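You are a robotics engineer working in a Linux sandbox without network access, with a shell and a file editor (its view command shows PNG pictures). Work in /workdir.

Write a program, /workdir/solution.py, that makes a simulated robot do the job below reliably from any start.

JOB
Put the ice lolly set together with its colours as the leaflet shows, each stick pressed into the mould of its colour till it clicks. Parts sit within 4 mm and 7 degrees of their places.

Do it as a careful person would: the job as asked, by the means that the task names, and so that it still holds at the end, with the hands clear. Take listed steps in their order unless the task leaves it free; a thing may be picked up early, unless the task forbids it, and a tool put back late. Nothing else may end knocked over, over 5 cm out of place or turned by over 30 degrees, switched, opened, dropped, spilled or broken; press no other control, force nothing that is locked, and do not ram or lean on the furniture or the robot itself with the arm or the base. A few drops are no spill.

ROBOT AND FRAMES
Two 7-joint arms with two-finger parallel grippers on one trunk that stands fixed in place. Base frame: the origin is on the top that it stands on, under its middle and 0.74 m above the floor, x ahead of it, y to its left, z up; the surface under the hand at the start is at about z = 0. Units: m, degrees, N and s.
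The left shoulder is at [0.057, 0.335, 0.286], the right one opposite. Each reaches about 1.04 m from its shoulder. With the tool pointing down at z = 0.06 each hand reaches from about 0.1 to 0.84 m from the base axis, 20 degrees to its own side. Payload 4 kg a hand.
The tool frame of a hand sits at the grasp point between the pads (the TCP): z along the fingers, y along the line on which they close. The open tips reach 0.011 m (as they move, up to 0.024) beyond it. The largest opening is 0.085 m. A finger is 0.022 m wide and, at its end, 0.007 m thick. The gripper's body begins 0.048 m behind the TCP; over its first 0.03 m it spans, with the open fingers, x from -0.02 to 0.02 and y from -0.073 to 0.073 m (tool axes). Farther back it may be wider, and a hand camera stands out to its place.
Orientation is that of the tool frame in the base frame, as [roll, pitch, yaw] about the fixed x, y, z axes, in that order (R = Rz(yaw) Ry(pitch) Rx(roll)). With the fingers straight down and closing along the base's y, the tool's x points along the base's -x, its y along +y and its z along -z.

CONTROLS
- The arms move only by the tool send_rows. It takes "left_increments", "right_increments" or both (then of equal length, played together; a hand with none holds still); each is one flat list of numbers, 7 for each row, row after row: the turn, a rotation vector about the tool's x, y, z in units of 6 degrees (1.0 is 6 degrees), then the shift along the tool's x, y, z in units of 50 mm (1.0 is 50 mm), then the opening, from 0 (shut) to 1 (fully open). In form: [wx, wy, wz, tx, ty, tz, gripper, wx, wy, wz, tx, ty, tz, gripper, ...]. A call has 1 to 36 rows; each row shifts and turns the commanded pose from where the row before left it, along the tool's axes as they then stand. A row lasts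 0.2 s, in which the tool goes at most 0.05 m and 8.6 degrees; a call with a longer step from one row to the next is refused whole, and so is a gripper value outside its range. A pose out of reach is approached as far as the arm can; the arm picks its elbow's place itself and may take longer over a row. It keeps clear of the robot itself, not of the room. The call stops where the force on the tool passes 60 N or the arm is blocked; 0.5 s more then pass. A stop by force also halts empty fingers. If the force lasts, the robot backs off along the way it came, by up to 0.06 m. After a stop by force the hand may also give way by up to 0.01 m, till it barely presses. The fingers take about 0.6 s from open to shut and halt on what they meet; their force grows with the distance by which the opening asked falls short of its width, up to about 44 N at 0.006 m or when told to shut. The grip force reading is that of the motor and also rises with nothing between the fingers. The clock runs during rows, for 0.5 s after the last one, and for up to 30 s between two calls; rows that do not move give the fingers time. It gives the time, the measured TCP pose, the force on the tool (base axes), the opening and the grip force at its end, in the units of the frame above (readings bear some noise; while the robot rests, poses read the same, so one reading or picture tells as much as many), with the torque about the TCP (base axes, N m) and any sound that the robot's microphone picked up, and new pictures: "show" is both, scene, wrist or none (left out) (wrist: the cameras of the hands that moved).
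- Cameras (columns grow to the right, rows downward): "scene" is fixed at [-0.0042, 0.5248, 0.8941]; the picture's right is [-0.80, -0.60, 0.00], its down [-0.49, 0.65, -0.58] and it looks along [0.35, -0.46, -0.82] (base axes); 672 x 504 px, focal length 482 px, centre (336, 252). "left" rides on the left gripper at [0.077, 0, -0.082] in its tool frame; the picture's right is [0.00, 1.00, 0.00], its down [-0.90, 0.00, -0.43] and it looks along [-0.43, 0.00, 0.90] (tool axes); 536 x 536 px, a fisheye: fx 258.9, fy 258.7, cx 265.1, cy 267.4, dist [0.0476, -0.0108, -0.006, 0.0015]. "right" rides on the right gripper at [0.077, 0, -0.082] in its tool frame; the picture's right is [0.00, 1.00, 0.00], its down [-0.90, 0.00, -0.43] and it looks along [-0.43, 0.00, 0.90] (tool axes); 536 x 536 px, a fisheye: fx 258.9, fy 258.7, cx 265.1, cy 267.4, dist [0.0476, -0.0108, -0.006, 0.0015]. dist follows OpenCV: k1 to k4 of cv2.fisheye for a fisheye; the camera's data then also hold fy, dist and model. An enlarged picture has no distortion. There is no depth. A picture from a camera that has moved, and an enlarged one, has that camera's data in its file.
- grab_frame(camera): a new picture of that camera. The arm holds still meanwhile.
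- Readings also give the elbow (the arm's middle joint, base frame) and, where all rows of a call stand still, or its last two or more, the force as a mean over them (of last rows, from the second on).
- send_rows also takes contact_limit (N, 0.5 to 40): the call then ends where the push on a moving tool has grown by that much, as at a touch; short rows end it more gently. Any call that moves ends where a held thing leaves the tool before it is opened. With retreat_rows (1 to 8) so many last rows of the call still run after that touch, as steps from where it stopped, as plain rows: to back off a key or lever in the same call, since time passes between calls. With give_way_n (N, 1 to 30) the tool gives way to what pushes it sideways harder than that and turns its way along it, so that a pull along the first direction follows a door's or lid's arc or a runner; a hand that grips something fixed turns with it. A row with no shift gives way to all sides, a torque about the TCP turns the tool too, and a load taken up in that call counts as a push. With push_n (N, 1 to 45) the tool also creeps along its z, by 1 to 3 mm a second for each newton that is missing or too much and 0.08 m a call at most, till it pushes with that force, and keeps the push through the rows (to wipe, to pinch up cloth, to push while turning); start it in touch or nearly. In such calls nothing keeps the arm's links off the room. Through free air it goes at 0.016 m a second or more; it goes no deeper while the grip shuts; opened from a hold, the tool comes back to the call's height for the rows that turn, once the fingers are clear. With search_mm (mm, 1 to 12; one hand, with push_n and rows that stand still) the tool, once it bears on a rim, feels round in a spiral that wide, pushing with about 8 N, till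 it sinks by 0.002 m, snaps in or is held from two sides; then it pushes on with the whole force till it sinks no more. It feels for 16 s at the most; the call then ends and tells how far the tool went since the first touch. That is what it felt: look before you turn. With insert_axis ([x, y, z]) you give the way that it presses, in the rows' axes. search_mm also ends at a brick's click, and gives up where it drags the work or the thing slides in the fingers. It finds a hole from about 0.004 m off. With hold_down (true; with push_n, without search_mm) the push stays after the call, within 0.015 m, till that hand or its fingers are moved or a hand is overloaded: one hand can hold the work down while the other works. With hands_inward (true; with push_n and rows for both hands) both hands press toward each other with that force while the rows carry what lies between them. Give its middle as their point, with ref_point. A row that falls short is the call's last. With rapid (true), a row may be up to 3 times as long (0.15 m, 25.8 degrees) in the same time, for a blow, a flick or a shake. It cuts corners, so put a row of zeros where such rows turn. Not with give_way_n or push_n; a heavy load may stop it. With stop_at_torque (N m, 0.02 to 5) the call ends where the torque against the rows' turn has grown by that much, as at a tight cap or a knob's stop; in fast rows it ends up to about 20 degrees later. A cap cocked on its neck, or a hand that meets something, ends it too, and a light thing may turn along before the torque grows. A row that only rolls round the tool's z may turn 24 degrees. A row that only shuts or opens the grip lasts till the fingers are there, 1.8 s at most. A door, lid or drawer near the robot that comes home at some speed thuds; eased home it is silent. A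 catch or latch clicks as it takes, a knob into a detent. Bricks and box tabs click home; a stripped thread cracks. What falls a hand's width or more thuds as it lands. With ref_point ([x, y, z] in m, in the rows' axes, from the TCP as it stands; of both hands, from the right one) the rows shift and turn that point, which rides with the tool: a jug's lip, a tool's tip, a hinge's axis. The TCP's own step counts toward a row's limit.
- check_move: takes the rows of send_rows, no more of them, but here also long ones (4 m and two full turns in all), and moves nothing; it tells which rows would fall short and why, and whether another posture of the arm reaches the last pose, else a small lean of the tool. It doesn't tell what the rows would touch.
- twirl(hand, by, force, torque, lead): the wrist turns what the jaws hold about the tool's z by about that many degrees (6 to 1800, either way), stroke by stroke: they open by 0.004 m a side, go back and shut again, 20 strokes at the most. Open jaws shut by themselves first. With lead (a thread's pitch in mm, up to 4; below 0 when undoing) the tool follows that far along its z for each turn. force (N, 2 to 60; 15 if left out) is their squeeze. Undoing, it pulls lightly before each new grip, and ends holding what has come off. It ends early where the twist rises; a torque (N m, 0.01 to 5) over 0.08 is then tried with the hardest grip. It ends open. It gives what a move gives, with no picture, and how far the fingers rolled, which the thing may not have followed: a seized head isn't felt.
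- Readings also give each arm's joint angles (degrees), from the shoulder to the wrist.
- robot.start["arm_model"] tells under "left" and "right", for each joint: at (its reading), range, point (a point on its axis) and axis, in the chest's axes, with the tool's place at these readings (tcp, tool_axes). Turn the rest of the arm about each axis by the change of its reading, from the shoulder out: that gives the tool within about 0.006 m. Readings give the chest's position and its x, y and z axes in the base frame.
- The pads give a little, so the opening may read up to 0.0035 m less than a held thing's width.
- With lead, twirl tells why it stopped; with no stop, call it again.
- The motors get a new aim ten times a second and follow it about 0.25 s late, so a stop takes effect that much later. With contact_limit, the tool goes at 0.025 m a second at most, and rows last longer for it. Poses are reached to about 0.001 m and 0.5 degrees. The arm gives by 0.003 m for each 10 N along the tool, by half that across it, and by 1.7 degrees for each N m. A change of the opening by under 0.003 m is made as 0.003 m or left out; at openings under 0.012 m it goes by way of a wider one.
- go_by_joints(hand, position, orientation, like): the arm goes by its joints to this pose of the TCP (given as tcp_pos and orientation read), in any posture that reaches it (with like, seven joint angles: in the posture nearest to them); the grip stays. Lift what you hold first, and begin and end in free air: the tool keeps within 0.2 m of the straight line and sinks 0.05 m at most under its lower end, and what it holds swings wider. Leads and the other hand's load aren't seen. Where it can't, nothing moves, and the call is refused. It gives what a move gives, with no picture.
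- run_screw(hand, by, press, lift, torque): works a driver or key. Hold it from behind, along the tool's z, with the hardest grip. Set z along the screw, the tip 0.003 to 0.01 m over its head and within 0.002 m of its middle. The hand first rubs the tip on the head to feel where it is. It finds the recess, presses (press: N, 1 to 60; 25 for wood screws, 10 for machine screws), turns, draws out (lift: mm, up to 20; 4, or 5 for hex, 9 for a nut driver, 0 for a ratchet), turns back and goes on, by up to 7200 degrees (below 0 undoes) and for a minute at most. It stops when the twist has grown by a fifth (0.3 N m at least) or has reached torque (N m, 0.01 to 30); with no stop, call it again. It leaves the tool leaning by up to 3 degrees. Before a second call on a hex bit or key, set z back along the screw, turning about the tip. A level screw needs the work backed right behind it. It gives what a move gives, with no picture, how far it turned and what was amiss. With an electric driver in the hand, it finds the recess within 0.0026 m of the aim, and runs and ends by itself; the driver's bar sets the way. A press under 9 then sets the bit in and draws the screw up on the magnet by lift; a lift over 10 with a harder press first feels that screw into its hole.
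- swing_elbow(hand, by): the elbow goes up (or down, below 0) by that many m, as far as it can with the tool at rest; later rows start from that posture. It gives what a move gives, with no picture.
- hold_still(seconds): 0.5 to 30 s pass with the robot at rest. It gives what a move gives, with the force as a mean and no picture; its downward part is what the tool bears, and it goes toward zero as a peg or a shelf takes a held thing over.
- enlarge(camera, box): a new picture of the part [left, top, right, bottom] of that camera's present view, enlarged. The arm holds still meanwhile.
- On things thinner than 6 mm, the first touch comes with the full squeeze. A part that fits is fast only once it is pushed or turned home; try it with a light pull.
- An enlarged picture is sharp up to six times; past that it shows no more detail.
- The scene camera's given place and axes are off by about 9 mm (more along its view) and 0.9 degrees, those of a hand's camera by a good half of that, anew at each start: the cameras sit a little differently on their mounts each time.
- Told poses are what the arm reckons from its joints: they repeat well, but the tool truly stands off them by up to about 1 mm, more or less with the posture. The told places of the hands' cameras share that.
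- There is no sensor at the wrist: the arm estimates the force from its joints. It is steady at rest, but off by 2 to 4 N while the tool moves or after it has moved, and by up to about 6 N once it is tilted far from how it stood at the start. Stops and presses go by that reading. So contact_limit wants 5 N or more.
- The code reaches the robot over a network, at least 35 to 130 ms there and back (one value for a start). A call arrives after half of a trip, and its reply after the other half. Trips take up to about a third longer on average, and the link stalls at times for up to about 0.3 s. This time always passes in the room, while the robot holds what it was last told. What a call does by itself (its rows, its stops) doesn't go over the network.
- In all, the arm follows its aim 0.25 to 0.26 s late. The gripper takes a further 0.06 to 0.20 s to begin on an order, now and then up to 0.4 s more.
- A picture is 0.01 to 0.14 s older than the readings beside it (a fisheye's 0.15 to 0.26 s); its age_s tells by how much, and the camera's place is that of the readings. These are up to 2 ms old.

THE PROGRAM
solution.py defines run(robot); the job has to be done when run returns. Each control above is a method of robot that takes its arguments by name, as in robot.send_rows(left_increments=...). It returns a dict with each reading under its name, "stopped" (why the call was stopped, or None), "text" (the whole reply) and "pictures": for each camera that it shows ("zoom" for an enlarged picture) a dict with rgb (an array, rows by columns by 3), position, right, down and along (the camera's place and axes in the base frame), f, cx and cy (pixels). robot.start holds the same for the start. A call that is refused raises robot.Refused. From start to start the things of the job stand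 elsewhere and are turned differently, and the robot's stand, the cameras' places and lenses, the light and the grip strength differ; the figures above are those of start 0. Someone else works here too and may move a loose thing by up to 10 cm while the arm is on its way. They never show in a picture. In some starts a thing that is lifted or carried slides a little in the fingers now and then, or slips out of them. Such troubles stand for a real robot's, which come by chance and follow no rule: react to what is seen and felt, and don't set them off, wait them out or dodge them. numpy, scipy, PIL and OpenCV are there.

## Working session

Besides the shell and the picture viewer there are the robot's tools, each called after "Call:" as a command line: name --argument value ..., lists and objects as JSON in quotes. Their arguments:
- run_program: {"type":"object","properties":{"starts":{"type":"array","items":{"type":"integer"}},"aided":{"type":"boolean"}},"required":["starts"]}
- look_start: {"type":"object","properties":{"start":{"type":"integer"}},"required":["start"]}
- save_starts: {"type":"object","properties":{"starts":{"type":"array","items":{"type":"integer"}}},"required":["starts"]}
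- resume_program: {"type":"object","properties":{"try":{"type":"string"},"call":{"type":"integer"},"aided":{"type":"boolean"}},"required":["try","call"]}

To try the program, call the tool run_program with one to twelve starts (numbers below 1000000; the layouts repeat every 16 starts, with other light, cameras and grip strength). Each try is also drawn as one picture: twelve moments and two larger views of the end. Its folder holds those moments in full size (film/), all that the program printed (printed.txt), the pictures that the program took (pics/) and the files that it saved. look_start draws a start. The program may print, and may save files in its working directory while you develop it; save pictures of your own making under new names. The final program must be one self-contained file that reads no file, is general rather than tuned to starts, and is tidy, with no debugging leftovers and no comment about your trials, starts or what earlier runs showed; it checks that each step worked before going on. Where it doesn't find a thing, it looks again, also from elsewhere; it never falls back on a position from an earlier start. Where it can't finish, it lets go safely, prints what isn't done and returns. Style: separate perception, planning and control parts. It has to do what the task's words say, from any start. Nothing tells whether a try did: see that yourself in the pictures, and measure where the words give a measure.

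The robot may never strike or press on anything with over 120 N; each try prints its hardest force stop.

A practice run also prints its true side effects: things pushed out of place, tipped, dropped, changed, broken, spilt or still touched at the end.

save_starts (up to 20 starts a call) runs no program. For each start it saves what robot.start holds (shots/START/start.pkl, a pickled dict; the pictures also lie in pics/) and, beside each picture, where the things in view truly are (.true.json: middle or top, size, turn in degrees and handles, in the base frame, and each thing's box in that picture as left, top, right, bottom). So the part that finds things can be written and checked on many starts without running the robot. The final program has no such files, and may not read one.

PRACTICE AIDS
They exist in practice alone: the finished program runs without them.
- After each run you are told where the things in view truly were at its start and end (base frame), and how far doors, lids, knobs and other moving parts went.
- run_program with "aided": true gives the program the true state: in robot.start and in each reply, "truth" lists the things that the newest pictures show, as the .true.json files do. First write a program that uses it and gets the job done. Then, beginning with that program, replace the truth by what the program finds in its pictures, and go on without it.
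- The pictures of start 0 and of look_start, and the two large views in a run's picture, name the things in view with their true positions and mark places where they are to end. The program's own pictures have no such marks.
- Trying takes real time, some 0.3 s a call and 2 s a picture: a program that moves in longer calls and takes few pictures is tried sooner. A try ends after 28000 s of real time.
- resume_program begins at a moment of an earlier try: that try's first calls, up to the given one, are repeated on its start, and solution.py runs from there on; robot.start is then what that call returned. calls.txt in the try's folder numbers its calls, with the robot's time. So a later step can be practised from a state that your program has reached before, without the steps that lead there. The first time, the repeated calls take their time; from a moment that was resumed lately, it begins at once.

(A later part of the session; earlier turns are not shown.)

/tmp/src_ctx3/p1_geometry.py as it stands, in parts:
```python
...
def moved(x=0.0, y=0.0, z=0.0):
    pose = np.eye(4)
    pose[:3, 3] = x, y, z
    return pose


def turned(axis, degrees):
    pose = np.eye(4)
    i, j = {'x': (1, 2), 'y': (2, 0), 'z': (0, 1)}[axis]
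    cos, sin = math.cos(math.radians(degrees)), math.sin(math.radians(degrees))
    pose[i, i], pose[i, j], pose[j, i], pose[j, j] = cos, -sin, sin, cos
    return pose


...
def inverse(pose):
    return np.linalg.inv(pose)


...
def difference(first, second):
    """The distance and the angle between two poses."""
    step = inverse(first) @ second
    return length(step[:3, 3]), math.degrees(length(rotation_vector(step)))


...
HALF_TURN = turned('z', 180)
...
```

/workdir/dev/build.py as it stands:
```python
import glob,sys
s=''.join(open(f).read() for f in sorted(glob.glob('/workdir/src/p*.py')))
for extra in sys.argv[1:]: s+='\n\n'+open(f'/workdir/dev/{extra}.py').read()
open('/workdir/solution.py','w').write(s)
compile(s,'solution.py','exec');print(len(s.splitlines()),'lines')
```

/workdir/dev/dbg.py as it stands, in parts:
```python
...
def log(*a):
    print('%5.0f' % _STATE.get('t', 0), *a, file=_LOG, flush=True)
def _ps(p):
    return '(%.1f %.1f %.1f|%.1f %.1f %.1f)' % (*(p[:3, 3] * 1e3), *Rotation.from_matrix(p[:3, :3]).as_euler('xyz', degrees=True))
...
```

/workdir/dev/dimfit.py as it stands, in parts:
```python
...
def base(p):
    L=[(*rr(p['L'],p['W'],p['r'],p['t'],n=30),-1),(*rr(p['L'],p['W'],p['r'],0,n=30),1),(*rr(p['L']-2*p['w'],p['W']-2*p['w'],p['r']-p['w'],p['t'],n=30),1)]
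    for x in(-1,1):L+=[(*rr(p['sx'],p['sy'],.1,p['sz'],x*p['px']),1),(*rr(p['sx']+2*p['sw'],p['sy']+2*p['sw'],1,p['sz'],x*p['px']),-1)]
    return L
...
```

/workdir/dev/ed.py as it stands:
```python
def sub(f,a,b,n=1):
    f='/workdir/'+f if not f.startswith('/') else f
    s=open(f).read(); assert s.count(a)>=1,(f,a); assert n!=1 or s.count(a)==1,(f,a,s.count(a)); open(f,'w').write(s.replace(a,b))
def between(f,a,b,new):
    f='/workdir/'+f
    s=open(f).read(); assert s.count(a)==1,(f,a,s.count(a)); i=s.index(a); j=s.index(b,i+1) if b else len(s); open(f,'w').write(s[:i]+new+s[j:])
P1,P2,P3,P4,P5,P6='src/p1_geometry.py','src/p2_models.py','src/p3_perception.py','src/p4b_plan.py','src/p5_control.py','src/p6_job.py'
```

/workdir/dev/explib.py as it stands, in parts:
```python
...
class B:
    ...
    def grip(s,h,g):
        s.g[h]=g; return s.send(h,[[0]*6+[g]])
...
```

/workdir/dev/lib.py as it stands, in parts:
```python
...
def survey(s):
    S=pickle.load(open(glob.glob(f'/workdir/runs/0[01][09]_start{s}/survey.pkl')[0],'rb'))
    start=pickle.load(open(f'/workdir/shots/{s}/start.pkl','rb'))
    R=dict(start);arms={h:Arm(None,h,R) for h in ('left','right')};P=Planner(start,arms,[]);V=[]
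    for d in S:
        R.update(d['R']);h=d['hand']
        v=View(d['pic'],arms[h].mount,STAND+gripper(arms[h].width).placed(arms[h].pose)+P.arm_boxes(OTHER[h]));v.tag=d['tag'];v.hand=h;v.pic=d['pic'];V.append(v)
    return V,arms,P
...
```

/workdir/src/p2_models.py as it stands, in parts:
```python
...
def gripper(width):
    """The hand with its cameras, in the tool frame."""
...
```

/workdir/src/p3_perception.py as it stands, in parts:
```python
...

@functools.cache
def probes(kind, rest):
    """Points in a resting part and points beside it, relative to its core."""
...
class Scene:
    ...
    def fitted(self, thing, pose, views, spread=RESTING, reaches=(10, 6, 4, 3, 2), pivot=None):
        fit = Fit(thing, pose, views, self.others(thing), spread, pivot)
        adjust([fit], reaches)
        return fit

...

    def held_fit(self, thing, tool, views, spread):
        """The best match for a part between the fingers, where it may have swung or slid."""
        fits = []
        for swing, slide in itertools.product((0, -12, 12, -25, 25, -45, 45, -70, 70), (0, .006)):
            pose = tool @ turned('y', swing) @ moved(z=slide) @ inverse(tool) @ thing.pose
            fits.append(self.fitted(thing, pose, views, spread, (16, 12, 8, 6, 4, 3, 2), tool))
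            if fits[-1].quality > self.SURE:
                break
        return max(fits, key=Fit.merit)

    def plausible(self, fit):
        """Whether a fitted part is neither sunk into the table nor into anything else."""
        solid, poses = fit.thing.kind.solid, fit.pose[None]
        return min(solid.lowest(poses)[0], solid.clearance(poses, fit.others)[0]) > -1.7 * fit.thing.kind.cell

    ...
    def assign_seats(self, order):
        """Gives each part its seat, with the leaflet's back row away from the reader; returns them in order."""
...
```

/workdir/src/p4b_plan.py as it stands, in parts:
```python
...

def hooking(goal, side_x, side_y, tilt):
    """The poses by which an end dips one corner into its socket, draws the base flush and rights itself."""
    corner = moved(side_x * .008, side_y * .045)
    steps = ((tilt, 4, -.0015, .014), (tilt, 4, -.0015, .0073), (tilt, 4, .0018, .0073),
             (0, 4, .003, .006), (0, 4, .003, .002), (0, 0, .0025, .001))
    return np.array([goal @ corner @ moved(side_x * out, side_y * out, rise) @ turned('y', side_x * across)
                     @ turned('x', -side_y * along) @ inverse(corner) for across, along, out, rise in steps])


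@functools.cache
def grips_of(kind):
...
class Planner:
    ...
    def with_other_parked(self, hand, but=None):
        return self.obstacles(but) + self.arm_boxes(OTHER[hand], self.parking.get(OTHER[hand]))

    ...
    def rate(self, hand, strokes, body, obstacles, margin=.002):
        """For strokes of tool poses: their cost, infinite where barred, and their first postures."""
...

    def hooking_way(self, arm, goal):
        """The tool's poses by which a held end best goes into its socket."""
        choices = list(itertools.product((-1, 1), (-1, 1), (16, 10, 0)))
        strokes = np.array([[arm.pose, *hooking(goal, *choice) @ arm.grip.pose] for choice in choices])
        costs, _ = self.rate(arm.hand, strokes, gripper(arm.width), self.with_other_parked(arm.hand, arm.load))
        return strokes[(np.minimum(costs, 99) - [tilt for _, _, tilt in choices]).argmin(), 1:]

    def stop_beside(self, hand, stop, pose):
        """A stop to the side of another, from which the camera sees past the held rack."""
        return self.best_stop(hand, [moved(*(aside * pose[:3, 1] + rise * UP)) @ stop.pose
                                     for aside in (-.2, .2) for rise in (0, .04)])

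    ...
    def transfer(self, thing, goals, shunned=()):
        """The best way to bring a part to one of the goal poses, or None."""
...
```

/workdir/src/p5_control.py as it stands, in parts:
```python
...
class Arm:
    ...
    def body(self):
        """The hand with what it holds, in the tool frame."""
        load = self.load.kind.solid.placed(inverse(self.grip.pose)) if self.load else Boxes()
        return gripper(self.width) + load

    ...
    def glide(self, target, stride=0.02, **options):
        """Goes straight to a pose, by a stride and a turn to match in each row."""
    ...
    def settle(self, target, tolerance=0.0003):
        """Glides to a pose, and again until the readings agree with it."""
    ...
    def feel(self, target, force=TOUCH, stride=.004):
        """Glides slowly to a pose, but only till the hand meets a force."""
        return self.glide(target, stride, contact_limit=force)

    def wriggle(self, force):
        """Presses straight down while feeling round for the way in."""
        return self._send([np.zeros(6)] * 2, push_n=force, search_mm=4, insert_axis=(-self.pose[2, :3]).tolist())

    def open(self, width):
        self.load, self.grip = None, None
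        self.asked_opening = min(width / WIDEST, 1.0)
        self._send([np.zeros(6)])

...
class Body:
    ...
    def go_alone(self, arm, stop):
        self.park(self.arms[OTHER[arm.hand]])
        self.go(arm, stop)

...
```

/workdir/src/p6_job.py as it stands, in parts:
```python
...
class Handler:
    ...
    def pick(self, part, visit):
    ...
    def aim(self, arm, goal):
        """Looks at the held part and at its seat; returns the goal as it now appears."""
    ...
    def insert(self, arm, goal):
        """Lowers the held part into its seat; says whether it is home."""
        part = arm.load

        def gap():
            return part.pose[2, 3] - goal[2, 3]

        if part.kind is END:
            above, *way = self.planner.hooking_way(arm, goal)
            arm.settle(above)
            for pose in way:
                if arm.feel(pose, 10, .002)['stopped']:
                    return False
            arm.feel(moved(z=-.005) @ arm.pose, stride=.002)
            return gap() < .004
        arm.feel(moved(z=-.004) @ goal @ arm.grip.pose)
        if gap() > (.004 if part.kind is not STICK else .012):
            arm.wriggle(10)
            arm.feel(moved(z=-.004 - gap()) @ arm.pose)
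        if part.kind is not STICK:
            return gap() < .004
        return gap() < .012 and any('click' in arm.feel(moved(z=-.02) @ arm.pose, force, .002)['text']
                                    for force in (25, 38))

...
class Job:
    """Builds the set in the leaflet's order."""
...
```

```bash
cd /workdir; python - <<'E'
exec(open('/workdir/dev/ed.py').read())
between(P4,"def hooking(","@functools.cache\ndef grips_of",'''def hooking(goal, side_x, side_y, tilt):
    """The poses by which an end dips one corner into its socket, draws the base flush and rights itself."""
    corner = moved(side_x * .008, side_y * .045)
    steps = ((tilt, 5, -.0015, -.0015, .014), (tilt, 5, -.0015, -.0015, .0065), (tilt, 5, .0016, 0, .0065),
             (0, 5, .0032, .0012, .0065), (0, 4, .003, .0014, .002), (0, 0, .0027, .0013, .001))
    return np.array([goal @ corner @ moved(side_x * x, side_y * y, z) @ turned('y', side_x * across)
                     @ turned('x', -side_y * along) @ inverse(corner) for across, along, x, y, z in steps])


''')
between(P4,"    def hooking_way(","    def stop_beside",'''    def hooking_way(self, arm, goal, outward):
        """The tool's poses by which a held end best goes into its socket, drawing the base outward."""
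        choices = list(itertools.product((-1, 1), (-1, 1), (18, 11, 0)))
        strokes = np.array([[arm.pose, *hooking(goal, *choice) @ arm.grip.pose] for choice in choices])
        costs, _ = self.rate(arm.hand, strokes, gripper(arm.width), self.with_other_parked(arm.hand, arm.load))
        gains = [tilt + 2 * side_x * np.sign(goal[:3, 0] @ outward) for side_x, _, tilt in choices]
        return strokes[(np.minimum(costs, 99) - gains).argmin(), 1:]

''')
sub(P5,'''    def wriggle(''','''    def ease(self, target):
        """Goes slowly and exactly to a pose; says whether it got there without being held up."""
        for _ in range(3):
            stopped = self.feel(target, 8, .002)['stopped']
            distance = difference(self.pose, target)[0]
            if stopped or not .0005 < distance < .0022:
                break
        return not stopped and distance < .0022

    def wriggle(''')
between(P6,"            above, *way = self.planner.hooking_way","        arm.feel(moved(z=-.004) @ goal",'''            above, *way = self.planner.hooking_way(arm, goal, goal[:3, 3] - self.scene.base.core)
            arm.settle(above)
            return all(map(arm.ease, way)) and arm.feel(moved(z=-.005) @ arm.pose, stride=.002) and gap() < .002
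''')
between(P3,"    def held_fit(","    def plausible",'''    def held_fit(self, thing, tool, views, spread):
        """The best match for a part between the fingers, where it may have swung or slid."""
        fits = [self.fitted(thing, thing.pose, views, spread, (5, 4, 3, 2, 2), tool)]
        for swing, slide in itertools.product((0, -12, 12, -25, 25, -45, 45, -70, 70), (0, .006)):
            if fits[-1].quality > self.SURE and fits[-1].firmness > self.SURE:
                break
            pose = tool @ turned('y', swing) @ moved(z=slide) @ inverse(tool) @ thing.pose
            fits.append(self.fitted(thing, pose, views, spread, (16, 12, 8, 6, 4, 3, 2), tool))
        return max(fits, key=lambda fit: fit.quality + fit.firmness + .1 * (fit is fits[0]))

''')
E
cat > dev/x_end.py <<'E'
def _run(robot):
    job = Job(robot); sc = job.scene; body = job.body; pl = job.planner; H = job.handler
    part = sc.assign_seats(job.scout.survey(robot.start))[0]
    goals = lambda: [sc.base.pose @ part.seat @ t for t in (np.eye(4), HALF_TURN)]
    H.pick(part, pl.transfer(part, goals()).picking)
    visit = pl.transfer(part, goals()).placing; arm = body.arms[visit.hand]; goal = visit.pose
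    body.go_alone(arm, visit.stop); goal = H.aim(arm, goal)
    for method, ex, ey, yaw in [('s',0,0,0),('h',0,0,0),('s',0,0,0),('h',1,0,0),('h',-1,0,0),('s',0,0,0),('h',0,1,0),('h',0,-1,0),('s',0,0,0),('h',0,0,.7),('h',0,0,-.7),('h',1.5,1.5,0),('h',-1.5,-1.5,0)]:
        arm.settle(moved(z=.024) @ goal @ arm.grip.pose)
        goal = H.aim(arm, goal); g = goal @ moved(ex / 1e3, ey / 1e3) @ turned('z', yaw)
        arm.settle(moved(z=.013) @ g @ arm.grip.pose)
        if method == 'h': ok = H.insert(arm, g)
        else:
            log('  straight', _ps(inverse(g) @ part.pose))
            arm.feel(moved(z=-.003) @ g @ arm.grip.pose, stride=.0015); ok = part.pose[2, 3] - g[2, 3] < .003
        log('RESULT', method, ex, ey, yaw, bool(ok), _ps(inverse(g) @ part.pose))
        arm.glide(moved(z=.02) @ arm.pose, .004)
E
python dev/build.py dbg x_end
```

```text
1905 lines
```

Call:
run_program --starts '[0,2,3]'

```text
start 0: the program ran to its end; ended at 374 s after 314 calls; force stops 0; side effects: ly end2 is still touched; picture: runs/014_start0/film.png
truly, at the start (base frame, m): lolly stand base middle [0.321, 0.125, 0.008], turned -105.0 degrees; stand end middle [0.471, 0.056, 0.028], turned -3.0 degrees; stand end middle [0.471, 0.185, 0.028], turned 16.0 degrees; mould rack middle [0.32, -0.218, 0.014], turned -92.0 degrees; red lolly mould middle [0.274, 0.368, 0.04], turned -70.0 degrees; orange lolly mould middle [0.383, 0.509, 0.04], turned 22.0 degrees; yellow lolly mould middle [0.289, 0.492, 0.04], turned -119.0 degrees; green lolly mould middle [0.537, 0.265, 0.04], turned -167.0 degrees; blue lolly mould middle [0.467, 0.476, 0.04], turned -29.0 degrees; purple lolly mould middle [0.402, 0.385, 0.04], turned -117.0 degrees; red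 lolly stick middle [0.585, 0.101, 0.018], turned -147.0 degrees; orange lolly stick middle [0.205, -0.151, 0.018], turned -54.0 degrees; yellow lolly stick middle [0.443, -0.35, 0.018], turned -126.0 degrees; green lolly stick middle [0.504, -0.05, 0.018], turned -124.0 degrees; blue lolly stick middle [0.594, -0.303, 0.018], turned -159.0 degrees; purple lolly stick middle [0.591, -0.151, 0.018], turned 67.0 degrees
truly, at the end (base frame, m): lolly stand base middle [0.311, 0.113, 0.008], turned -101.0 degrees; stand end middle [0.471, 0.056, 0.028], turned -3.0 degrees; stand end middle [0.332, 0.223, 0.049], turned 79.0 degrees; mould rack middle [0.32, -0.218, 0.014], turned -92.0 degrees; red lolly mould middle [0.274, 0.368, 0.04], turned -70.0 degrees; orange lolly mould middle [0.383, 0.509, 0.04], turned 22.0 degrees; yellow lolly mould middle [0.289, 0.492, 0.04], turned -119.0 degrees; green lolly mould middle [0.537, 0.265, 0.04], turned -167.0 degrees; blue lolly mould middle [0.467, 0.476, 0.04], turned -29.0 degrees; purple lolly mould middle [0.402, 0.385, 0.04], turned -117.0 degrees; red lolly stick middle [0.585, 0.101, 0.018], turned -147.0 degrees; orange lolly stick middle [0.205, -0.151, 0.018], turned -54.0 degrees; yellow lolly stick middle [0.443, -0.35, 0.018], turned -126.0 degrees; green lolly stick middle [0.504, -0.05, 0.018], turned -124.0 degrees; blue lolly stick middle [0.594, -0.303, 0.018], turned -159.0 degrees; purple lolly stick middle [0.591, -0.151, 0.018], turned 67.0 degrees

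start 2: the program ran to its end; ended at 366 s after 286 calls; force stops 0; side effects: ly end1 is still touched; picture: runs/014_start2/film.png
truly, at the start (base frame, m): lolly stand base middle [0.311, 0.02, 0.008], turned -90.0 degrees; stand end middle [0.339, 0.327, 0.028], turned 132.0 degrees; stand end middle [0.537, 0.043, 0.028], turned 52.0 degrees; mould rack middle [0.254, -0.257, 0.014], turned 18.0 degrees; red lolly mould middle [0.156, 0.092, 0.04], turned 117.0 degrees; orange lolly mould middle [0.424, 0.367, 0.04], turned -5.0 degrees; yellow lolly mould middle [0.462, 0.091, 0.04], turned 99.0 degrees; green lolly mould middle [0.556, 0.15, 0.04], turned 142.0 degrees; blue lolly mould middle [0.59, -0.068, 0.04], turned -89.0 degrees; purple lolly mould middle [0.453, 0.313, 0.04], turned 81.0 degrees; red lolly stick middle [0.571, -0.278, 0.018], turned 130.0 degrees; orange lolly stick middle [0.593, -0.385, 0.018], turned -41.0 degrees; yellow lolly stick middle [0.58, -0.163, 0.018], turned -166.0 degrees; green lolly stick middle [0.437, -0.06, 0.018], turned -139.0 degrees; blue lolly stick middle [0.394, -0.407, 0.018], turned 124.0 degrees; purple lolly stick middle [0.441, -0.255, 0.052], turned -90.0 degrees
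truly, at the end (base frame, m): lolly stand base middle [0.303, 0.018, 0.008], turned -92.0 degrees; stand end middle [0.305, 0.134, 0.061], turned 87.0 degrees; stand end middle [0.537, 0.043, 0.028], turned 52.0 degrees; mould rack middle [0.254, -0.257, 0.014], turned 18.0 degrees; red lolly mould middle [0.156, 0.092, 0.04], turned 117.0 degrees; orange lolly mould middle [0.424, 0.367, 0.04], turned -5.0 degrees; yellow lolly mould middle [0.462, 0.091, 0.04], turned 99.0 degrees; green lolly mould middle [0.556, 0.15, 0.04], turned 142.0 degrees; blue lolly mould middle [0.59, -0.068, 0.04], turned -89.0 degrees; purple lolly mould middle [0.453, 0.313, 0.04], turned 81.0 degrees; red lolly stick middle [0.571, -0.278, 0.018], turned 130.0 degrees; orange lolly stick middle [0.593, -0.385, 0.018], turned -41.0 degrees; yellow lolly stick middle [0.58, -0.163, 0.018], turned -166.0 degrees; green lolly stick middle [0.437, -0.06, 0.018], turned -139.0 degrees; blue lolly stick middle [0.394, -0.407, 0.018], turned 124.0 degrees; purple lolly stick middle [0.441, -0.255, 0.052], turned -90.0 degrees

start 3: the program ran to its end; ended at 387 s after 328 calls; force stops 0; side effects: ly end1 is still touched; picture: runs/014_start3/film.png
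truly, at the start (base frame, m): lolly stand base middle [0.319, 0.091, 0.008], turned -85.0 degrees; stand end middle [0.468, 0.206, 0.028], turned 122.0 degrees; stand end middle [0.47, 0.092, 0.028], turned 148.0 degrees; mould rack middle [0.266, -0.225, 0.014], turned 72.0 degrees; red lolly mould middle [0.249, 0.349, 0.04], turned -112.0 degrees; orange lolly mould middle [0.461, 0.354, 0.04], turned 180.0 degrees; yellow lolly mould middle [0.473, -0.006, 0.04], turned -30.0 degrees; green lolly mould middle [0.528, 0.394, 0.04], turned 22.0 degrees; blue lolly mould middle [0.367, 0.305, 0.04], turned -3.0 degrees; purple lolly mould middle [0.399, 0.42, 0.04], turned 45.0 degrees; red lolly stick middle [0.418, -0.374, 0.018], turned -166.0 degrees; orange lolly stick middle [0.57, -0.085, 0.018], turned 174.0 degrees; yellow lolly stick middle [0.701, -0.214, 0.018], turned -90.0 degrees; green lolly stick middle [0.571, -0.227, 0.018], turned -20.0 degrees; blue lolly stick middle [0.531, -0.34, 0.018], turned 78.0 degrees; purple lolly stick middle [0.573, 0.151, 0.018], turned -151.0 degrees
truly, at the end (base frame, m): lolly stand base middle [0.304, 0.116, 0.008], turned -85.0 degrees; stand end middle [0.295, 0.229, 0.054], turned 95.0 degrees; stand end middle [0.47, 0.092, 0.028], turned 148.0 degrees; mould rack middle [0.266, -0.225, 0.014], turned 72.0 degrees; red lolly mould middle [0.249, 0.349, 0.04], turned -112.0 degrees; orange lolly mould middle [0.461, 0.354, 0.04], turned 180.0 degrees; yellow lolly mould middle [0.473, -0.006, 0.04], turned -30.0 degrees; green lolly mould middle [0.528, 0.394, 0.04], turned 22.0 degrees; blue lolly mould middle [0.367, 0.305, 0.04], turned -3.0 degrees; purple lolly mould middle [0.399, 0.42, 0.04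], turned 45.0 degrees; red lolly stick middle [0.418, -0.374, 0.018], turned -166.0 degrees; orange lolly stick middle [0.57, -0.085, 0.018], turned 174.0 degrees; yellow lolly stick middle [0.701, -0.214, 0.018], turned -90.0 degrees; green lolly stick middle [0.571, -0.227, 0.018], turned -20.0 degrees; blue lolly stick middle [0.531, -0.34, 0.018], turned 78.0 degrees; purple lolly stick middle [0.573, 0.151, 0.018], turned -151.0 degrees
```

```bash
cd /workdir; for s in 0 2 3; do echo == $s; grep -E "RESULT|Trace|Error" runs/014_start$s/log.txt | cut -c1-100; done; grep -E "straight" runs/014_start*/log.txt | cut -c1-100;
```

```text
== 0
  127 RESULT s 0 0 0 True (-0.1 -0.1 0.3|0.4 -0.0 0.1)
  149 RESULT h 0 0 0 True (-2.2 1.1 0.2|0.5 0.2 0.1)
  161 RESULT s 0 0 0 True (0.1 0.3 0.8|0.0 0.0 -0.2)
  187 RESULT h 1 0 0 True (-2.7 0.9 0.5|0.2 -0.1 0.0)
  203 RESULT h -1 0 0 False (-2.1 -0.1 15.2|-4.7 -18.4 -0.6)
  214 RESULT s 0 0 0 True (0.2 0.0 0.8|0.4 -0.1 -0.1)
  240 RESULT h 0 1 0 True (-2.3 1.1 0.4|0.4 0.0 0.1)
  266 RESULT h 0 -1 0 True (-2.6 2.3 0.0|0.7 0.2 -0.0)
  278 RESULT s 0 0 0 True (0.5 -0.1 0.2|0.2 -0.0 -0.1)
  304 RESULT h 0 0 0.7 True (-2.5 1.1 0.3|0.2 -0.2 -0.0)
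  323 RESULT h 0 0 -0.7 False (-6.2 1.3 7.5|-5.3 0.6 -0.1)
  349 RESULT h 1.5 1.5 0 True (-2.8 1.3 -0.7|-0.1 -0.0 0.1)
  372 RESULT h -1.5 -1.5 0 True (3.0 1.8 -0.4|-0.1 0.2 -0.2)
== 2
  130 RESULT s 0 0 0 True (0.3 0.5 1.4|-0.0 0.0 0.0)
  158 RESULT h 0 0 0 True (3.3 -1.4 0.7|-0.2 -0.1 -0.0)
  170 RESULT s 0 0 0 True (0.2 -0.4 -0.5|0.6 -0.1 0.3)
  201 RESULT h 1 0 0 True (2.6 -1.9 1.4|-0.2 0.1 -0.3)
  215 RESULT h -1 0 0 False (1.1 -0.9 20.1|-5.1 17.9 0.1)
  228 RESULT s 0 0 0 False (1.6 -0.5 11.6|-0.2 -0.3 0.2)
  242 RESULT h 0 1 0 False (0.4 -1.4 16.8|-4.5 18.1 0.0)
  257 RESULT h 0 -1 0 False (-0.4 -1.9 17.3|-4.7 18.3 0.0)
  270 RESULT s 0 0 0 False (-0.9 -0.4 8.6|-0.0 -0.1 0.0)
  300 RESULT h 0 0 0.7 True (3.2 -1.8 0.1|-0.3 -0.1 0.1)
  323 RESULT h 0 0 -0.7 False (3.6 0.7 9.3|-4.0 -0.0 0.1)
  350 RESULT h 1.5 1.5 0 False (3.6 -1.4 8.9|4.0 0.1 -0.3)
  364 RESULT h -1.5 -1.5 0 False (1.2 -0.7 15.3|-4.8 18.0 -0.3)
== 3
  130 RESULT s 0 0 0 True (-0.3 0.2 -0.4|0.2 -0.1 0.2)
  156 RESULT h 0 0 0 True (2.9 1.0 0.1|0.0 -0.1 -0.2)
  167 RESULT s 0 0 0 True (0.2 -0.1 -0.4|0.1 0.1 0.1)
  192 RESULT h 1 0 0 True (2.9 1.2 -0.0|0.3 0.1 0.1)
  216 RESULT h -1 0 0 True (3.1 1.1 -0.4|0.3 -0.4 -0.2)
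  226 RESULT s 0 0 0 False (0.6 0.4 9.6|0.5 0.1 -0.1)
  251 RESULT h 0 1 0 True (2.5 0.6 -0.4|0.1 0.1 -0.1)
  278 RESULT h 0 -1 0 True (2.6 1.2 0.9|-0.3 -0.2 -0.0)
  288 RESULT s 0 0 0 True (0.0 -0.3 -0.6|0.2 0.0 -0.3)
  311 RESULT h 0 0 0.7 True (2.9 2.0 -0.4|0.4 0.2 0.2)
  335 RESULT h 0 0 -0.7 True (1.9 1.8 -0.6|0.3 0.1 -0.3)
  360 RESULT h 1.5 1.5 0 True (3.0 0.7 -0.6|0.4 -0.0 0.0)
  386 RESULT h -1.5 -1.5 0 True (3.2 0.8 -0.4|-0.2 0.1 0.2)
runs/014_start0/log.txt:  124   straight (-0.6 0.7 12.5|0.3 0.3 0.1)
runs/014_start0/log.txt:  158   straight (-0.6 0.9 13.5|0.0 0.3 0.3)
runs/014_start0/log.txt:  211   straight (0.1 -0.4 13.3|-0.1 0.1 -0.0)
runs/014_start0/log.txt:  275   straight (-1.7 0.3 13.0|0.0 0.2 0.3)
runs/014_start2/log.txt:  127   straight (0.6 1.0 12.7|0.2 0.0 0.1)
runs/014_start2/log.txt:  167   straight (0.2 0.4 13.1|0.4 -0.1 -0.2)
runs/014_start2/log.txt:  227   straight (1.7 -0.7 13.9|0.1 -0.3 0.2)
runs/014_start2/log.txt:  268   straight (0.0 0.1 13.2|0.1 -0.2 0.0)
runs/014_start3/log.txt:  126   straight (-0.3 0.7 13.7|0.3 -0.3 -0.1)
runs/014_start3/log.txt:  164   straight (-0.5 0.4 12.2|0.3 -0.3 -0.0)
runs/014_start3/log.txt:  224   straight (0.4 0.2 13.5|0.3 0.1 -0.1)
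runs/014_start3/log.txt:  285   straight (0.1 0.5 13.2|-0.1 0.0 0.1)
```

```bash
cd /workdir; ls; wc -l src/*; cat src/p1_geometry.py src/p2_models.py
```

```text
dev
pics
runs
shots
solution.py
src
start0
view
  175 src/p1_geometry.py
  188 src/p2_models.py
  537 src/p3_perception.py
   75 src/p4a_kin.py
  327 src/p4b_plan.py
  156 src/p5_control.py
  330 src/p6_job.py
 1788 total
"""Puts the ice lolly set together as its leaflet shows.

Perception fits models of the parts to the hand cameras' pictures, planning picks hands, grips
and paths that clear everything that was seen, control drives the arms, and the job ties them
together: it looks before each grip and each fitting, and checks each step before the next.
Lengths are in metres, angles in degrees, poses are 4 x 4 matrices in the base frame.
"""
import functools
import itertools
import math
from collections import namedtuple

import cv2
import numpy as np
from scipy.spatial import Delaunay
from scipy.spatial.distance import cdist
from scipy.spatial.transform import Rotation

# ======================================================================================
# Geometry
# ======================================================================================


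def moved(x=0.0, y=0.0, z=0.0):
    pose = np.eye(4)
    pose[:3, 3] = x, y, z
    return pose


def turned(axis, degrees):
    pose = np.eye(4)
    i, j = {'x': (1, 2), 'y': (2, 0), 'z': (0, 1)}[axis]
    cos, sin = math.cos(math.radians(degrees)), math.sin(math.radians(degrees))
    pose[i, i], pose[i, j], pose[j, i], pose[j, j] = cos, -sin, sin, cos
    return pose


def twist(step):
    """The pose of a shift (first three numbers) and a rotation vector in radians (last three)."""
    pose = moved(*step[:3])
    pose[:3, :3] = cv2.Rodrigues(np.array(step[3:], float))[0]
    return pose


def framed(position, z_axis, y_axis):
    """The pose at a position with the given z axis, and its y axis nearest to the given one."""
    z_axis = unit(np.array(z_axis, float))
    y_axis = unit(y_axis - z_axis * np.dot(y_axis, z_axis))
    pose = moved(*position)
    pose[:3, :3] = np.column_stack([np.cross(y_axis, z_axis), y_axis, z_axis])
    return pose


def inverse(pose):
    return np.linalg.inv(pose)


def apply(pose, points):
    return np.asarray(points) @ pose[:3, :3].T + pose[:3, 3]


def length(vectors):
    return np.sqrt(np.einsum('...i,...i', vectors, vectors))


def unit(vectors):
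    return vectors / np.maximum(length(vectors), 1e-12)[..., None]


def wrapped(degrees):
    return (degrees + 180.0) % 360.0 - 180.0


def heading(pose):
    return math.degrees(math.atan2(pose[1, 0], pose[0, 0]))


def levelled(pose):
    """The nearest pose that stands upright on the table."""
    return moved(*pose[:2, 3]) @ turned('z', heading(pose))


def nearest_twin(pose, other):
    """The pose of a symmetric part, or the same half a turn round, whichever is nearer to another."""
    return pose if pose[:3, 0] @ other[:3, 0] >= 0 else pose @ HALF_TURN


def rotation_vector(pose):
    return Rotation.from_matrix(pose[:3, :3]).as_rotvec()


def difference(first, second):
    """The distance and the angle between two poses."""
    step = inverse(first) @ second
    return length(step[:3, 3]), math.degrees(length(rotation_vector(step)))


def angle_between(first, second):
    return np.degrees(np.arccos(np.clip((unit(first) * unit(second)).sum(-1), -1.0, 1.0)))


UP = np.array([0.0, 0.0, 1.0])
HALF_TURN = turned('z', 180)
POINTING_DOWN = turned('y', 180)
CORNERS = np.array(list(itertools.product((-1.0, 1.0), repeat=3)))


class Boxes:
    """A set of oriented boxes."""

    def __init__(self, poses=(), halves=()):
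        self.poses = np.reshape(poses, (-1, 4, 4))
        self.halves = np.reshape(halves, (-1, 3))

    def __add__(self, other):
        return Boxes(np.concatenate([self.poses, other.poses]),
                     np.concatenate([self.halves, other.halves]))

    def placed(self, pose):
        return Boxes(pose @ self.poses, self.halves)

    def corners(self):
        return [apply(pose, CORNERS * half) for pose, half in zip(self.poses, self.halves)]

    def local(self, points):
        """Each point in the axes of each box."""
        axes = self.poses[:, :3, :3]
        turned_points = points @ axes.transpose(1, 0, 2).reshape(3, -1)
        return (turned_points.reshape(*points.shape[:-1], len(axes), 3)
                - np.einsum('kj,kji->ki', self.poses[:, :3, 3], axes))

    def distances(self, points):
        """The distance of each point to each box."""
        return length(np.maximum(np.abs(self.local(points)) - self.halves, 0.0))

    def lowest(self, poses):
        """The height of the lowest corner, with the boxes carried to each of the poses."""
        rows = np.einsum('mj,nji->mni', poses[:, 2], self.poses)
        return (rows[..., 3] - (np.abs(rows[..., :3]) * self.halves).sum(-1)).min(1)

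    def clearance(self, poses, others, enough=0.03):
        """The least gap to the other boxes (at most `enough`), when carried to each pose."""
        gaps = np.full(len(poses), enough)
        if not len(others.poses):
            return gaps
        carried = poses[:, None] @ self.poses
        rough = others.distances(carried[..., :3, 3]) - length(self.halves)[:, None]
        at, mine, theirs = np.nonzero(rough < enough)
        np.minimum.at(gaps, at, separation(carried[at, mine], self.halves[mine],
                                           others.poses[theirs], others.halves[theirs]))
        return gaps


def box(xs, ys, zs):
    """One box between the given bounds."""
    bounds = np.array([xs, ys, zs], float)
    return Boxes(moved(*bounds.mean(1)), np.abs(bounds[:, 1] - bounds[:, 0]) / 2)


def separation(poses_a, a, poses_b, b):
    """The gaps between pairs of boxes along their best separating axis; negative in overlap."""
    rot = np.einsum('pji,pjk->pik', poses_a[:, :3, :3], poses_b[:, :3, :3])
    way = np.einsum('pji,pj->pi', poses_a[:, :3, :3], poses_b[:, :3, 3] - poses_a[:, :3, 3])
    mag = np.abs(rot)
    faces_a = np.abs(way) - a - np.einsum('pik,pk->pi', mag, b)
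    faces_b = np.abs(np.einsum('pik,pi->pk', rot, way)) - b - np.einsum('pik,pi->pk', mag, a)
    nxt, prv = [1, 2, 0], [2, 0, 1]
    edges = (np.abs(way[:, prv, None] * rot[:, nxt] - way[:, nxt, None] * rot[:, prv])
             - a[:, nxt, None] * mag[:, prv] - a[:, prv, None] * mag[:, nxt]
             - b[:, None, nxt] * mag[:, :, prv] - b[:, None, prv] * mag[:, :, nxt])
    sine = np.sqrt(np.maximum(1.0 - rot ** 2, 1e-9))
    edges = np.where(sine > 0.05, edges / sine, -1.0).reshape(-1, 9)
    return np.concatenate([faces_a, faces_b, edges], axis=1).max(1)




# ======================================================================================
# Models of the parts and of the robot
# ======================================================================================

# Where a part can be pinched: the middle of the pads, the line on which they close, the width
# there, how far the finger tips may pass that middle, how much less it is liked, and by which
# angles the pads may stand askew.
Pinch = namedtuple('Pinch', 'point axis width depths penalty skews', defaults=[(0,)])
X_AXIS, Y_AXIS, Z_AXIS = np.eye(3)


def ring(size_x, size_y, radius, z, x=0.0, y=0.0):
    """The outline of a level rounded rectangle, anticlockwise."""
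    angles = np.radians(np.add.outer([0, 90, 180, 270], [0, 30, 60, 90]))
    sides = np.array([[1, 1], [-1, 1], [-1, -1], [1, -1]])
    centres = sides * [size_x / 2 - radius, size_y / 2 - radius] + [x, y]
    flat = centres[:, None] + radius * np.stack([np.cos(angles), np.sin(angles)], axis=-1)
    return np.column_stack([flat.reshape(-1, 2), np.full(16, z)])


def slab(size_x, size_y, radius, bottom, top, x=0.0, y=0.0):
    return np.vstack([ring(size_x, size_y, radius, z, x, y) for z in (bottom, top)])


def bevelled(size_x, size_y, radius, bottom, top, x=0.0, bevel=.0005):
    """A slab with its upper and lower edges taken off."""
    return np.vstack([slab(size_x, size_y, radius, bottom + bevel, top - bevel, x),
                      slab(size_x - 2 * bevel, size_y - 2 * bevel, radius - bevel, bottom, top, x)])


def bounding(hulls):
    return sum((box(*np.column_stack([hull.min(0), hull.max(0)])) for hull in hulls), Boxes())


def grating(size_x, size_y, top, hole_x, hole_y, radius, pitch_x, pitch_y):
    """The boxes of a plate with two rows of three holes, and the rims of those holes."""
    xs, ys = (-pitch_x, 0, pitch_x), (-pitch_y, pitch_y)

    def bars(size, hole, middles):
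        return np.reshape([-size / 2, *np.add.outer(middles, (-hole / 2, hole / 2)).ravel(), size / 2], (-1, 2))

    boxes = ([box(bar, (-size_y / 2, size_y / 2), (0, top)) for bar in bars(size_x, hole_x, xs)]
             + [box((-size_x / 2, size_x / 2), bar, (0, top)) for bar in bars(size_y, hole_y, ys)])
    return sum(boxes, Boxes()), [ring(hole_x, hole_y, radius, top, x, y) for x in xs for y in ys]


class Kind:
    """The shape of a part: convex hulls, the rims of its openings, and how it can lie."""

    def __init__(self, name, hulls, core, cell, *, boxes=None, rims=(), rim_depth=0.0, creases=(),
                 rests=(np.eye(4),), pinches=(), backing=Boxes()):
        self.name, self.hulls, self.rims, self.pinches = name, hulls, rims, pinches
        self.core, self.cell, self.rim_depth, self.creases = np.array(core), cell, rim_depth, creases
        self.solid = boxes or bounding(hulls)
        self.boxes = self.solid + backing
        self.points = np.vstack(hulls)
        self.radius = length(self.points - self.core).max()
        self.rests = [moved(z=-apply(rest, self.points)[:, 2].min()) @ rest for rest in rests]

    def at_rest(self, pose):
        """The way of lying on the table that a pose is close to, or None."""
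        for rest in (rest @ twin for rest in self.rests for twin in (np.eye(4), HALF_TURN)):
            lying = turned('z', heading(pose @ inverse(rest))) @ rest
            offset = apply(pose, self.core) - apply(lying, self.core)
            if angle_between(pose[2, :3], rest[2, :3]) < 7 and abs(offset[2]) < .0045:
                return moved(*offset[:2]) @ lying
        return None


END_X, PEG_Y, FLOOR_Z, END_HEIGHT = 0.112, 0.03, 0.005, 0.045
MOULD_X, MOULD_Y, MOULD_HEIGHT = 0.066, 0.033, 0.08

BASE_HALF = (box((-.131, .131), (.061, .064), (0, .01)) + box((.128, .131), (-.064, .064), (0, .01))
             + box((END_X - .0116, END_X + .0116), (-.0486, .0486), (0, .015)))
BASE = Kind(
    'base', [slab(.262, .128, .007, 0, .010)]
    + [bevelled(.0232, .0972, .001, FLOOR_Z, .015, x) for x in (-END_X, END_X)], (0, 0, .005), .008,
    boxes=box((-.131, .131), (-.064, .064), (0, FLOOR_Z)) + BASE_HALF + BASE_HALF.placed(HALF_TURN),
    rims=[ring(.0172, .0912, .0003, .015, x) for x in (-END_X, END_X)])

END = Kind(
    'end', [bevelled(.016, .09, .001, 0, END_HEIGHT)]
    + [np.vstack([slab(.008, .008, .004, END_HEIGHT, .053, 0, y),
                  ring(.0055, .0055, .00275, .056, 0, y)]) for y in (-PEG_Y, PEG_Y)],
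    (0, 0, .03), .004, rests=[np.eye(4), turned('y', 90), turned('x', 90)],
    creases=[ring(.0155, .0895, .001, END_HEIGHT - .0003)],
    pinches=[Pinch((0, 0, .033), X_AXIS, .016, [.011], 0)]
    + [Pinch((0, y, .033), X_AXIS, .016, [.011], 1.5) for y in (-.03, .03)]
    + [Pinch((0, y, .0225), Z_AXIS, END_HEIGHT, [.005], 1) for y in (-.011, .011)])

RACK_PLATE, RACK_WINDOWS = grating(.246, .112, .005, .045, .025, .006, MOULD_X, MOULD_Y)
RACK = Kind(
    'rack', [slab(.246, .112, .006, 0, .005), slab(.07, .012, .002, .005, .0265)], (0, 0, .004), .006,
    boxes=RACK_PLATE + box((-.035, .035), (-.006, .006), (0, .027)), rims=RACK_WINDOWS, rim_depth=.005,
    pinches=[Pinch((0, 0, .018), Y_AXIS, .012, [.010], 0)])

MOULD = Kind(
    'mould', [np.vstack([ring(.038, .018, .006, 0), ring(.046, .026, .007, MOULD_HEIGHT)])],
    (0, 0, .06), .004, rims=[ring(.042, .022, .005, MOULD_HEIGHT)],
    boxes=box((-.023, .023), (-.013, .013), (.04, .08)) + box((-.021, .021), (-.011, .011), (0, .04)),
    rests=[np.eye(4), turned('x', 87), turned('y', 87), turned('x', 180)],
    pinches=[Pinch((0, 0, .069), Y_AXIS, .0255, [.008], 0),
             Pinch((0, 0, .069), X_AXIS, .0455, [.008], .5),
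             Pinch((0, 0, .018), Y_AXIS, .021, [.008], 1),
             Pinch((0, 0, .018), X_AXIS, .041, [.007], 1)])

STICK = Kind(
    'stick', [np.vstack([slab(.026, .012, .0037, .004, .0335), ring(.022, .008, .002, .036)]),
              slab(.05, .03, .007, 0, .004), slab(.039, .019, .006, -.005, .001),
              slab(.011, .004, .001, -.056, 0)], (0, 0, .012), .004,
    rests=[turned('x', 106), turned('x', 77), turned('y', 110), turned('y', 71), np.eye(4),
           turned('x', 180)],
    pinches=[Pinch((0, 0, .020), Y_AXIS, .012, [.012], 0),
             Pinch((0, 0, .022), X_AXIS, .026, [.010], 1),
             Pinch((0, 0, -.036), X_AXIS, .011, [.009, .005], 0, (0, -14, 14, -24, 24)),
             Pinch((0, 0, -.048), X_AXIS, .011, [.009, .005], 1, (0, -14, 14, -24, 24)),
             Pinch((0, 0, -.036), Y_AXIS, .004, [.009, .005], 1),
             Pinch((0, 0, -.003), X_AXIS, .05, [.008], 3)]
    + [Pinch((x, 0, -.0005), Z_AXIS, .009, [.007, .003], 4) for x in (-.027, .027)])

BLOCK_BODY, BLOCK_HOLES = grating(.212, .108, .062, .04, .02, .003, .072, .029)
BLOCK = Kind('draining block', [slab(.212, .108, .004, 0, .062)], (0, 0, .05), .008,
             boxes=BLOCK_BODY, rims=BLOCK_HOLES)

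# The leaflet's frame: at the middle of its lower edge, x to the reader's right, y away from them.
# It is a tent card with its back to the wall.
LEAFLET_WIDTH, LEAFLET_LENGTH, LEAFLET_LEAN = 0.42, 0.30, turned('x', -29.5)
LEAFLET_FACE = box((-LEAFLET_WIDTH / 2, LEAFLET_WIDTH / 2), (0, .002), (0, LEAFLET_LENGTH))
LEAFLET = Kind(
    'leaflet', LEAFLET_FACE.placed(LEAFLET_LEAN).corners(), apply(LEAFLET_LEAN, (0, 0, .04)), .016,
    boxes=LEAFLET_FACE.placed(LEAFLET_LEAN),
    backing=box((-.2, .2), (0, .07), (0, LEAFLET_LENGTH)).placed(LEAFLET_LEAN)
    + box((-.2, .2), (.08, .17), (0, .14)) + box((-2, 2), (.21, 1), (0, 2)))
# The middles of the six colour patches in its picture from above: back row first, from the left.
KEY_PATCHES = apply(LEAFLET_LEAN, [(x, 0, up) for up in (.0635, .028) for x in (.066, .1015, .137)])

# The arms' columns and the mast between them.
STAND = (box((.01, .11), (.28, .38), (0, .33)) + box((.01, .11), (-.38, -.28), (0, .33))
         + sum((box((-x, x), (-y, y), (0, .07)) for x, y in ((.05, .026), (.04, .04), (.026, .05))), Boxes())
         + box((-.12, .072), (-.028, .028), (.06, .097))
         + box((-.022, .022), (-.022, .022), (0, 1.2)).placed(moved(0, 0, .09) @ turned('y', -13)))
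CAMERA_PLACE = np.array([0.077, 0.0, -0.082])
WIDEST = 0.085


def finger_reach(width):
    """How far the finger tips stand beyond the TCP at an opening."""
    return math.sqrt(.05715 ** 2 - (width / 2 - .0049) ** 2) - .0329


def gripper(width):
    """The hand with its cameras, in the tool frame."""
    tip, half = finger_reach(width), width / 2
    finger = (box((-.011, .011), (half, half + .007), (tip - .038, tip))
              + box((-.011, .011), (half + .005, half + .013), (tip - .038, tip - .006))
              + box((-.016, .016), (half, half + .033), (tip - .058, tip - .038))
              + box((-.019, .019), (.01, .062 + .14 * width), (-.1, tip - .056)))
    return (finger + finger.placed(HALF_TURN) + box((-.02, .02), (-.042, .042), (-.1, -.048))
            + box((-.043, .043), (-.043, .043), (-.17, -.1))
            + box((.04, .1), (-.016, .016), (-.118, -.08))
            + box((-.056, -.03), (-.02, .02), (-.12, -.083))
            + box((0, .082), (-.046, .046), (-.168, -.14)))


class Thing:
    """A thing in the room. Its pose is None until it is found; its seat is relative to the base."""

    def __init__(self, kind, colour, name=None):
        self.kind, self.colour, self.name = kind, colour, name or f'{colour} {kind.name}'
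        self.pose, self.lost = None, True
        self.seat, self.seated = np.eye(4), False

    @property
    def core(self):
        return apply(self.pose, self.kind.core)

    def boxes(self):
        return Boxes() if self.pose is None else self.kind.boxes.placed(self.pose)


def boxes_of(things):
    return sum((thing.boxes() for thing in things), Boxes())


class Trouble(Exception):
    """A step that did not work out."""
```

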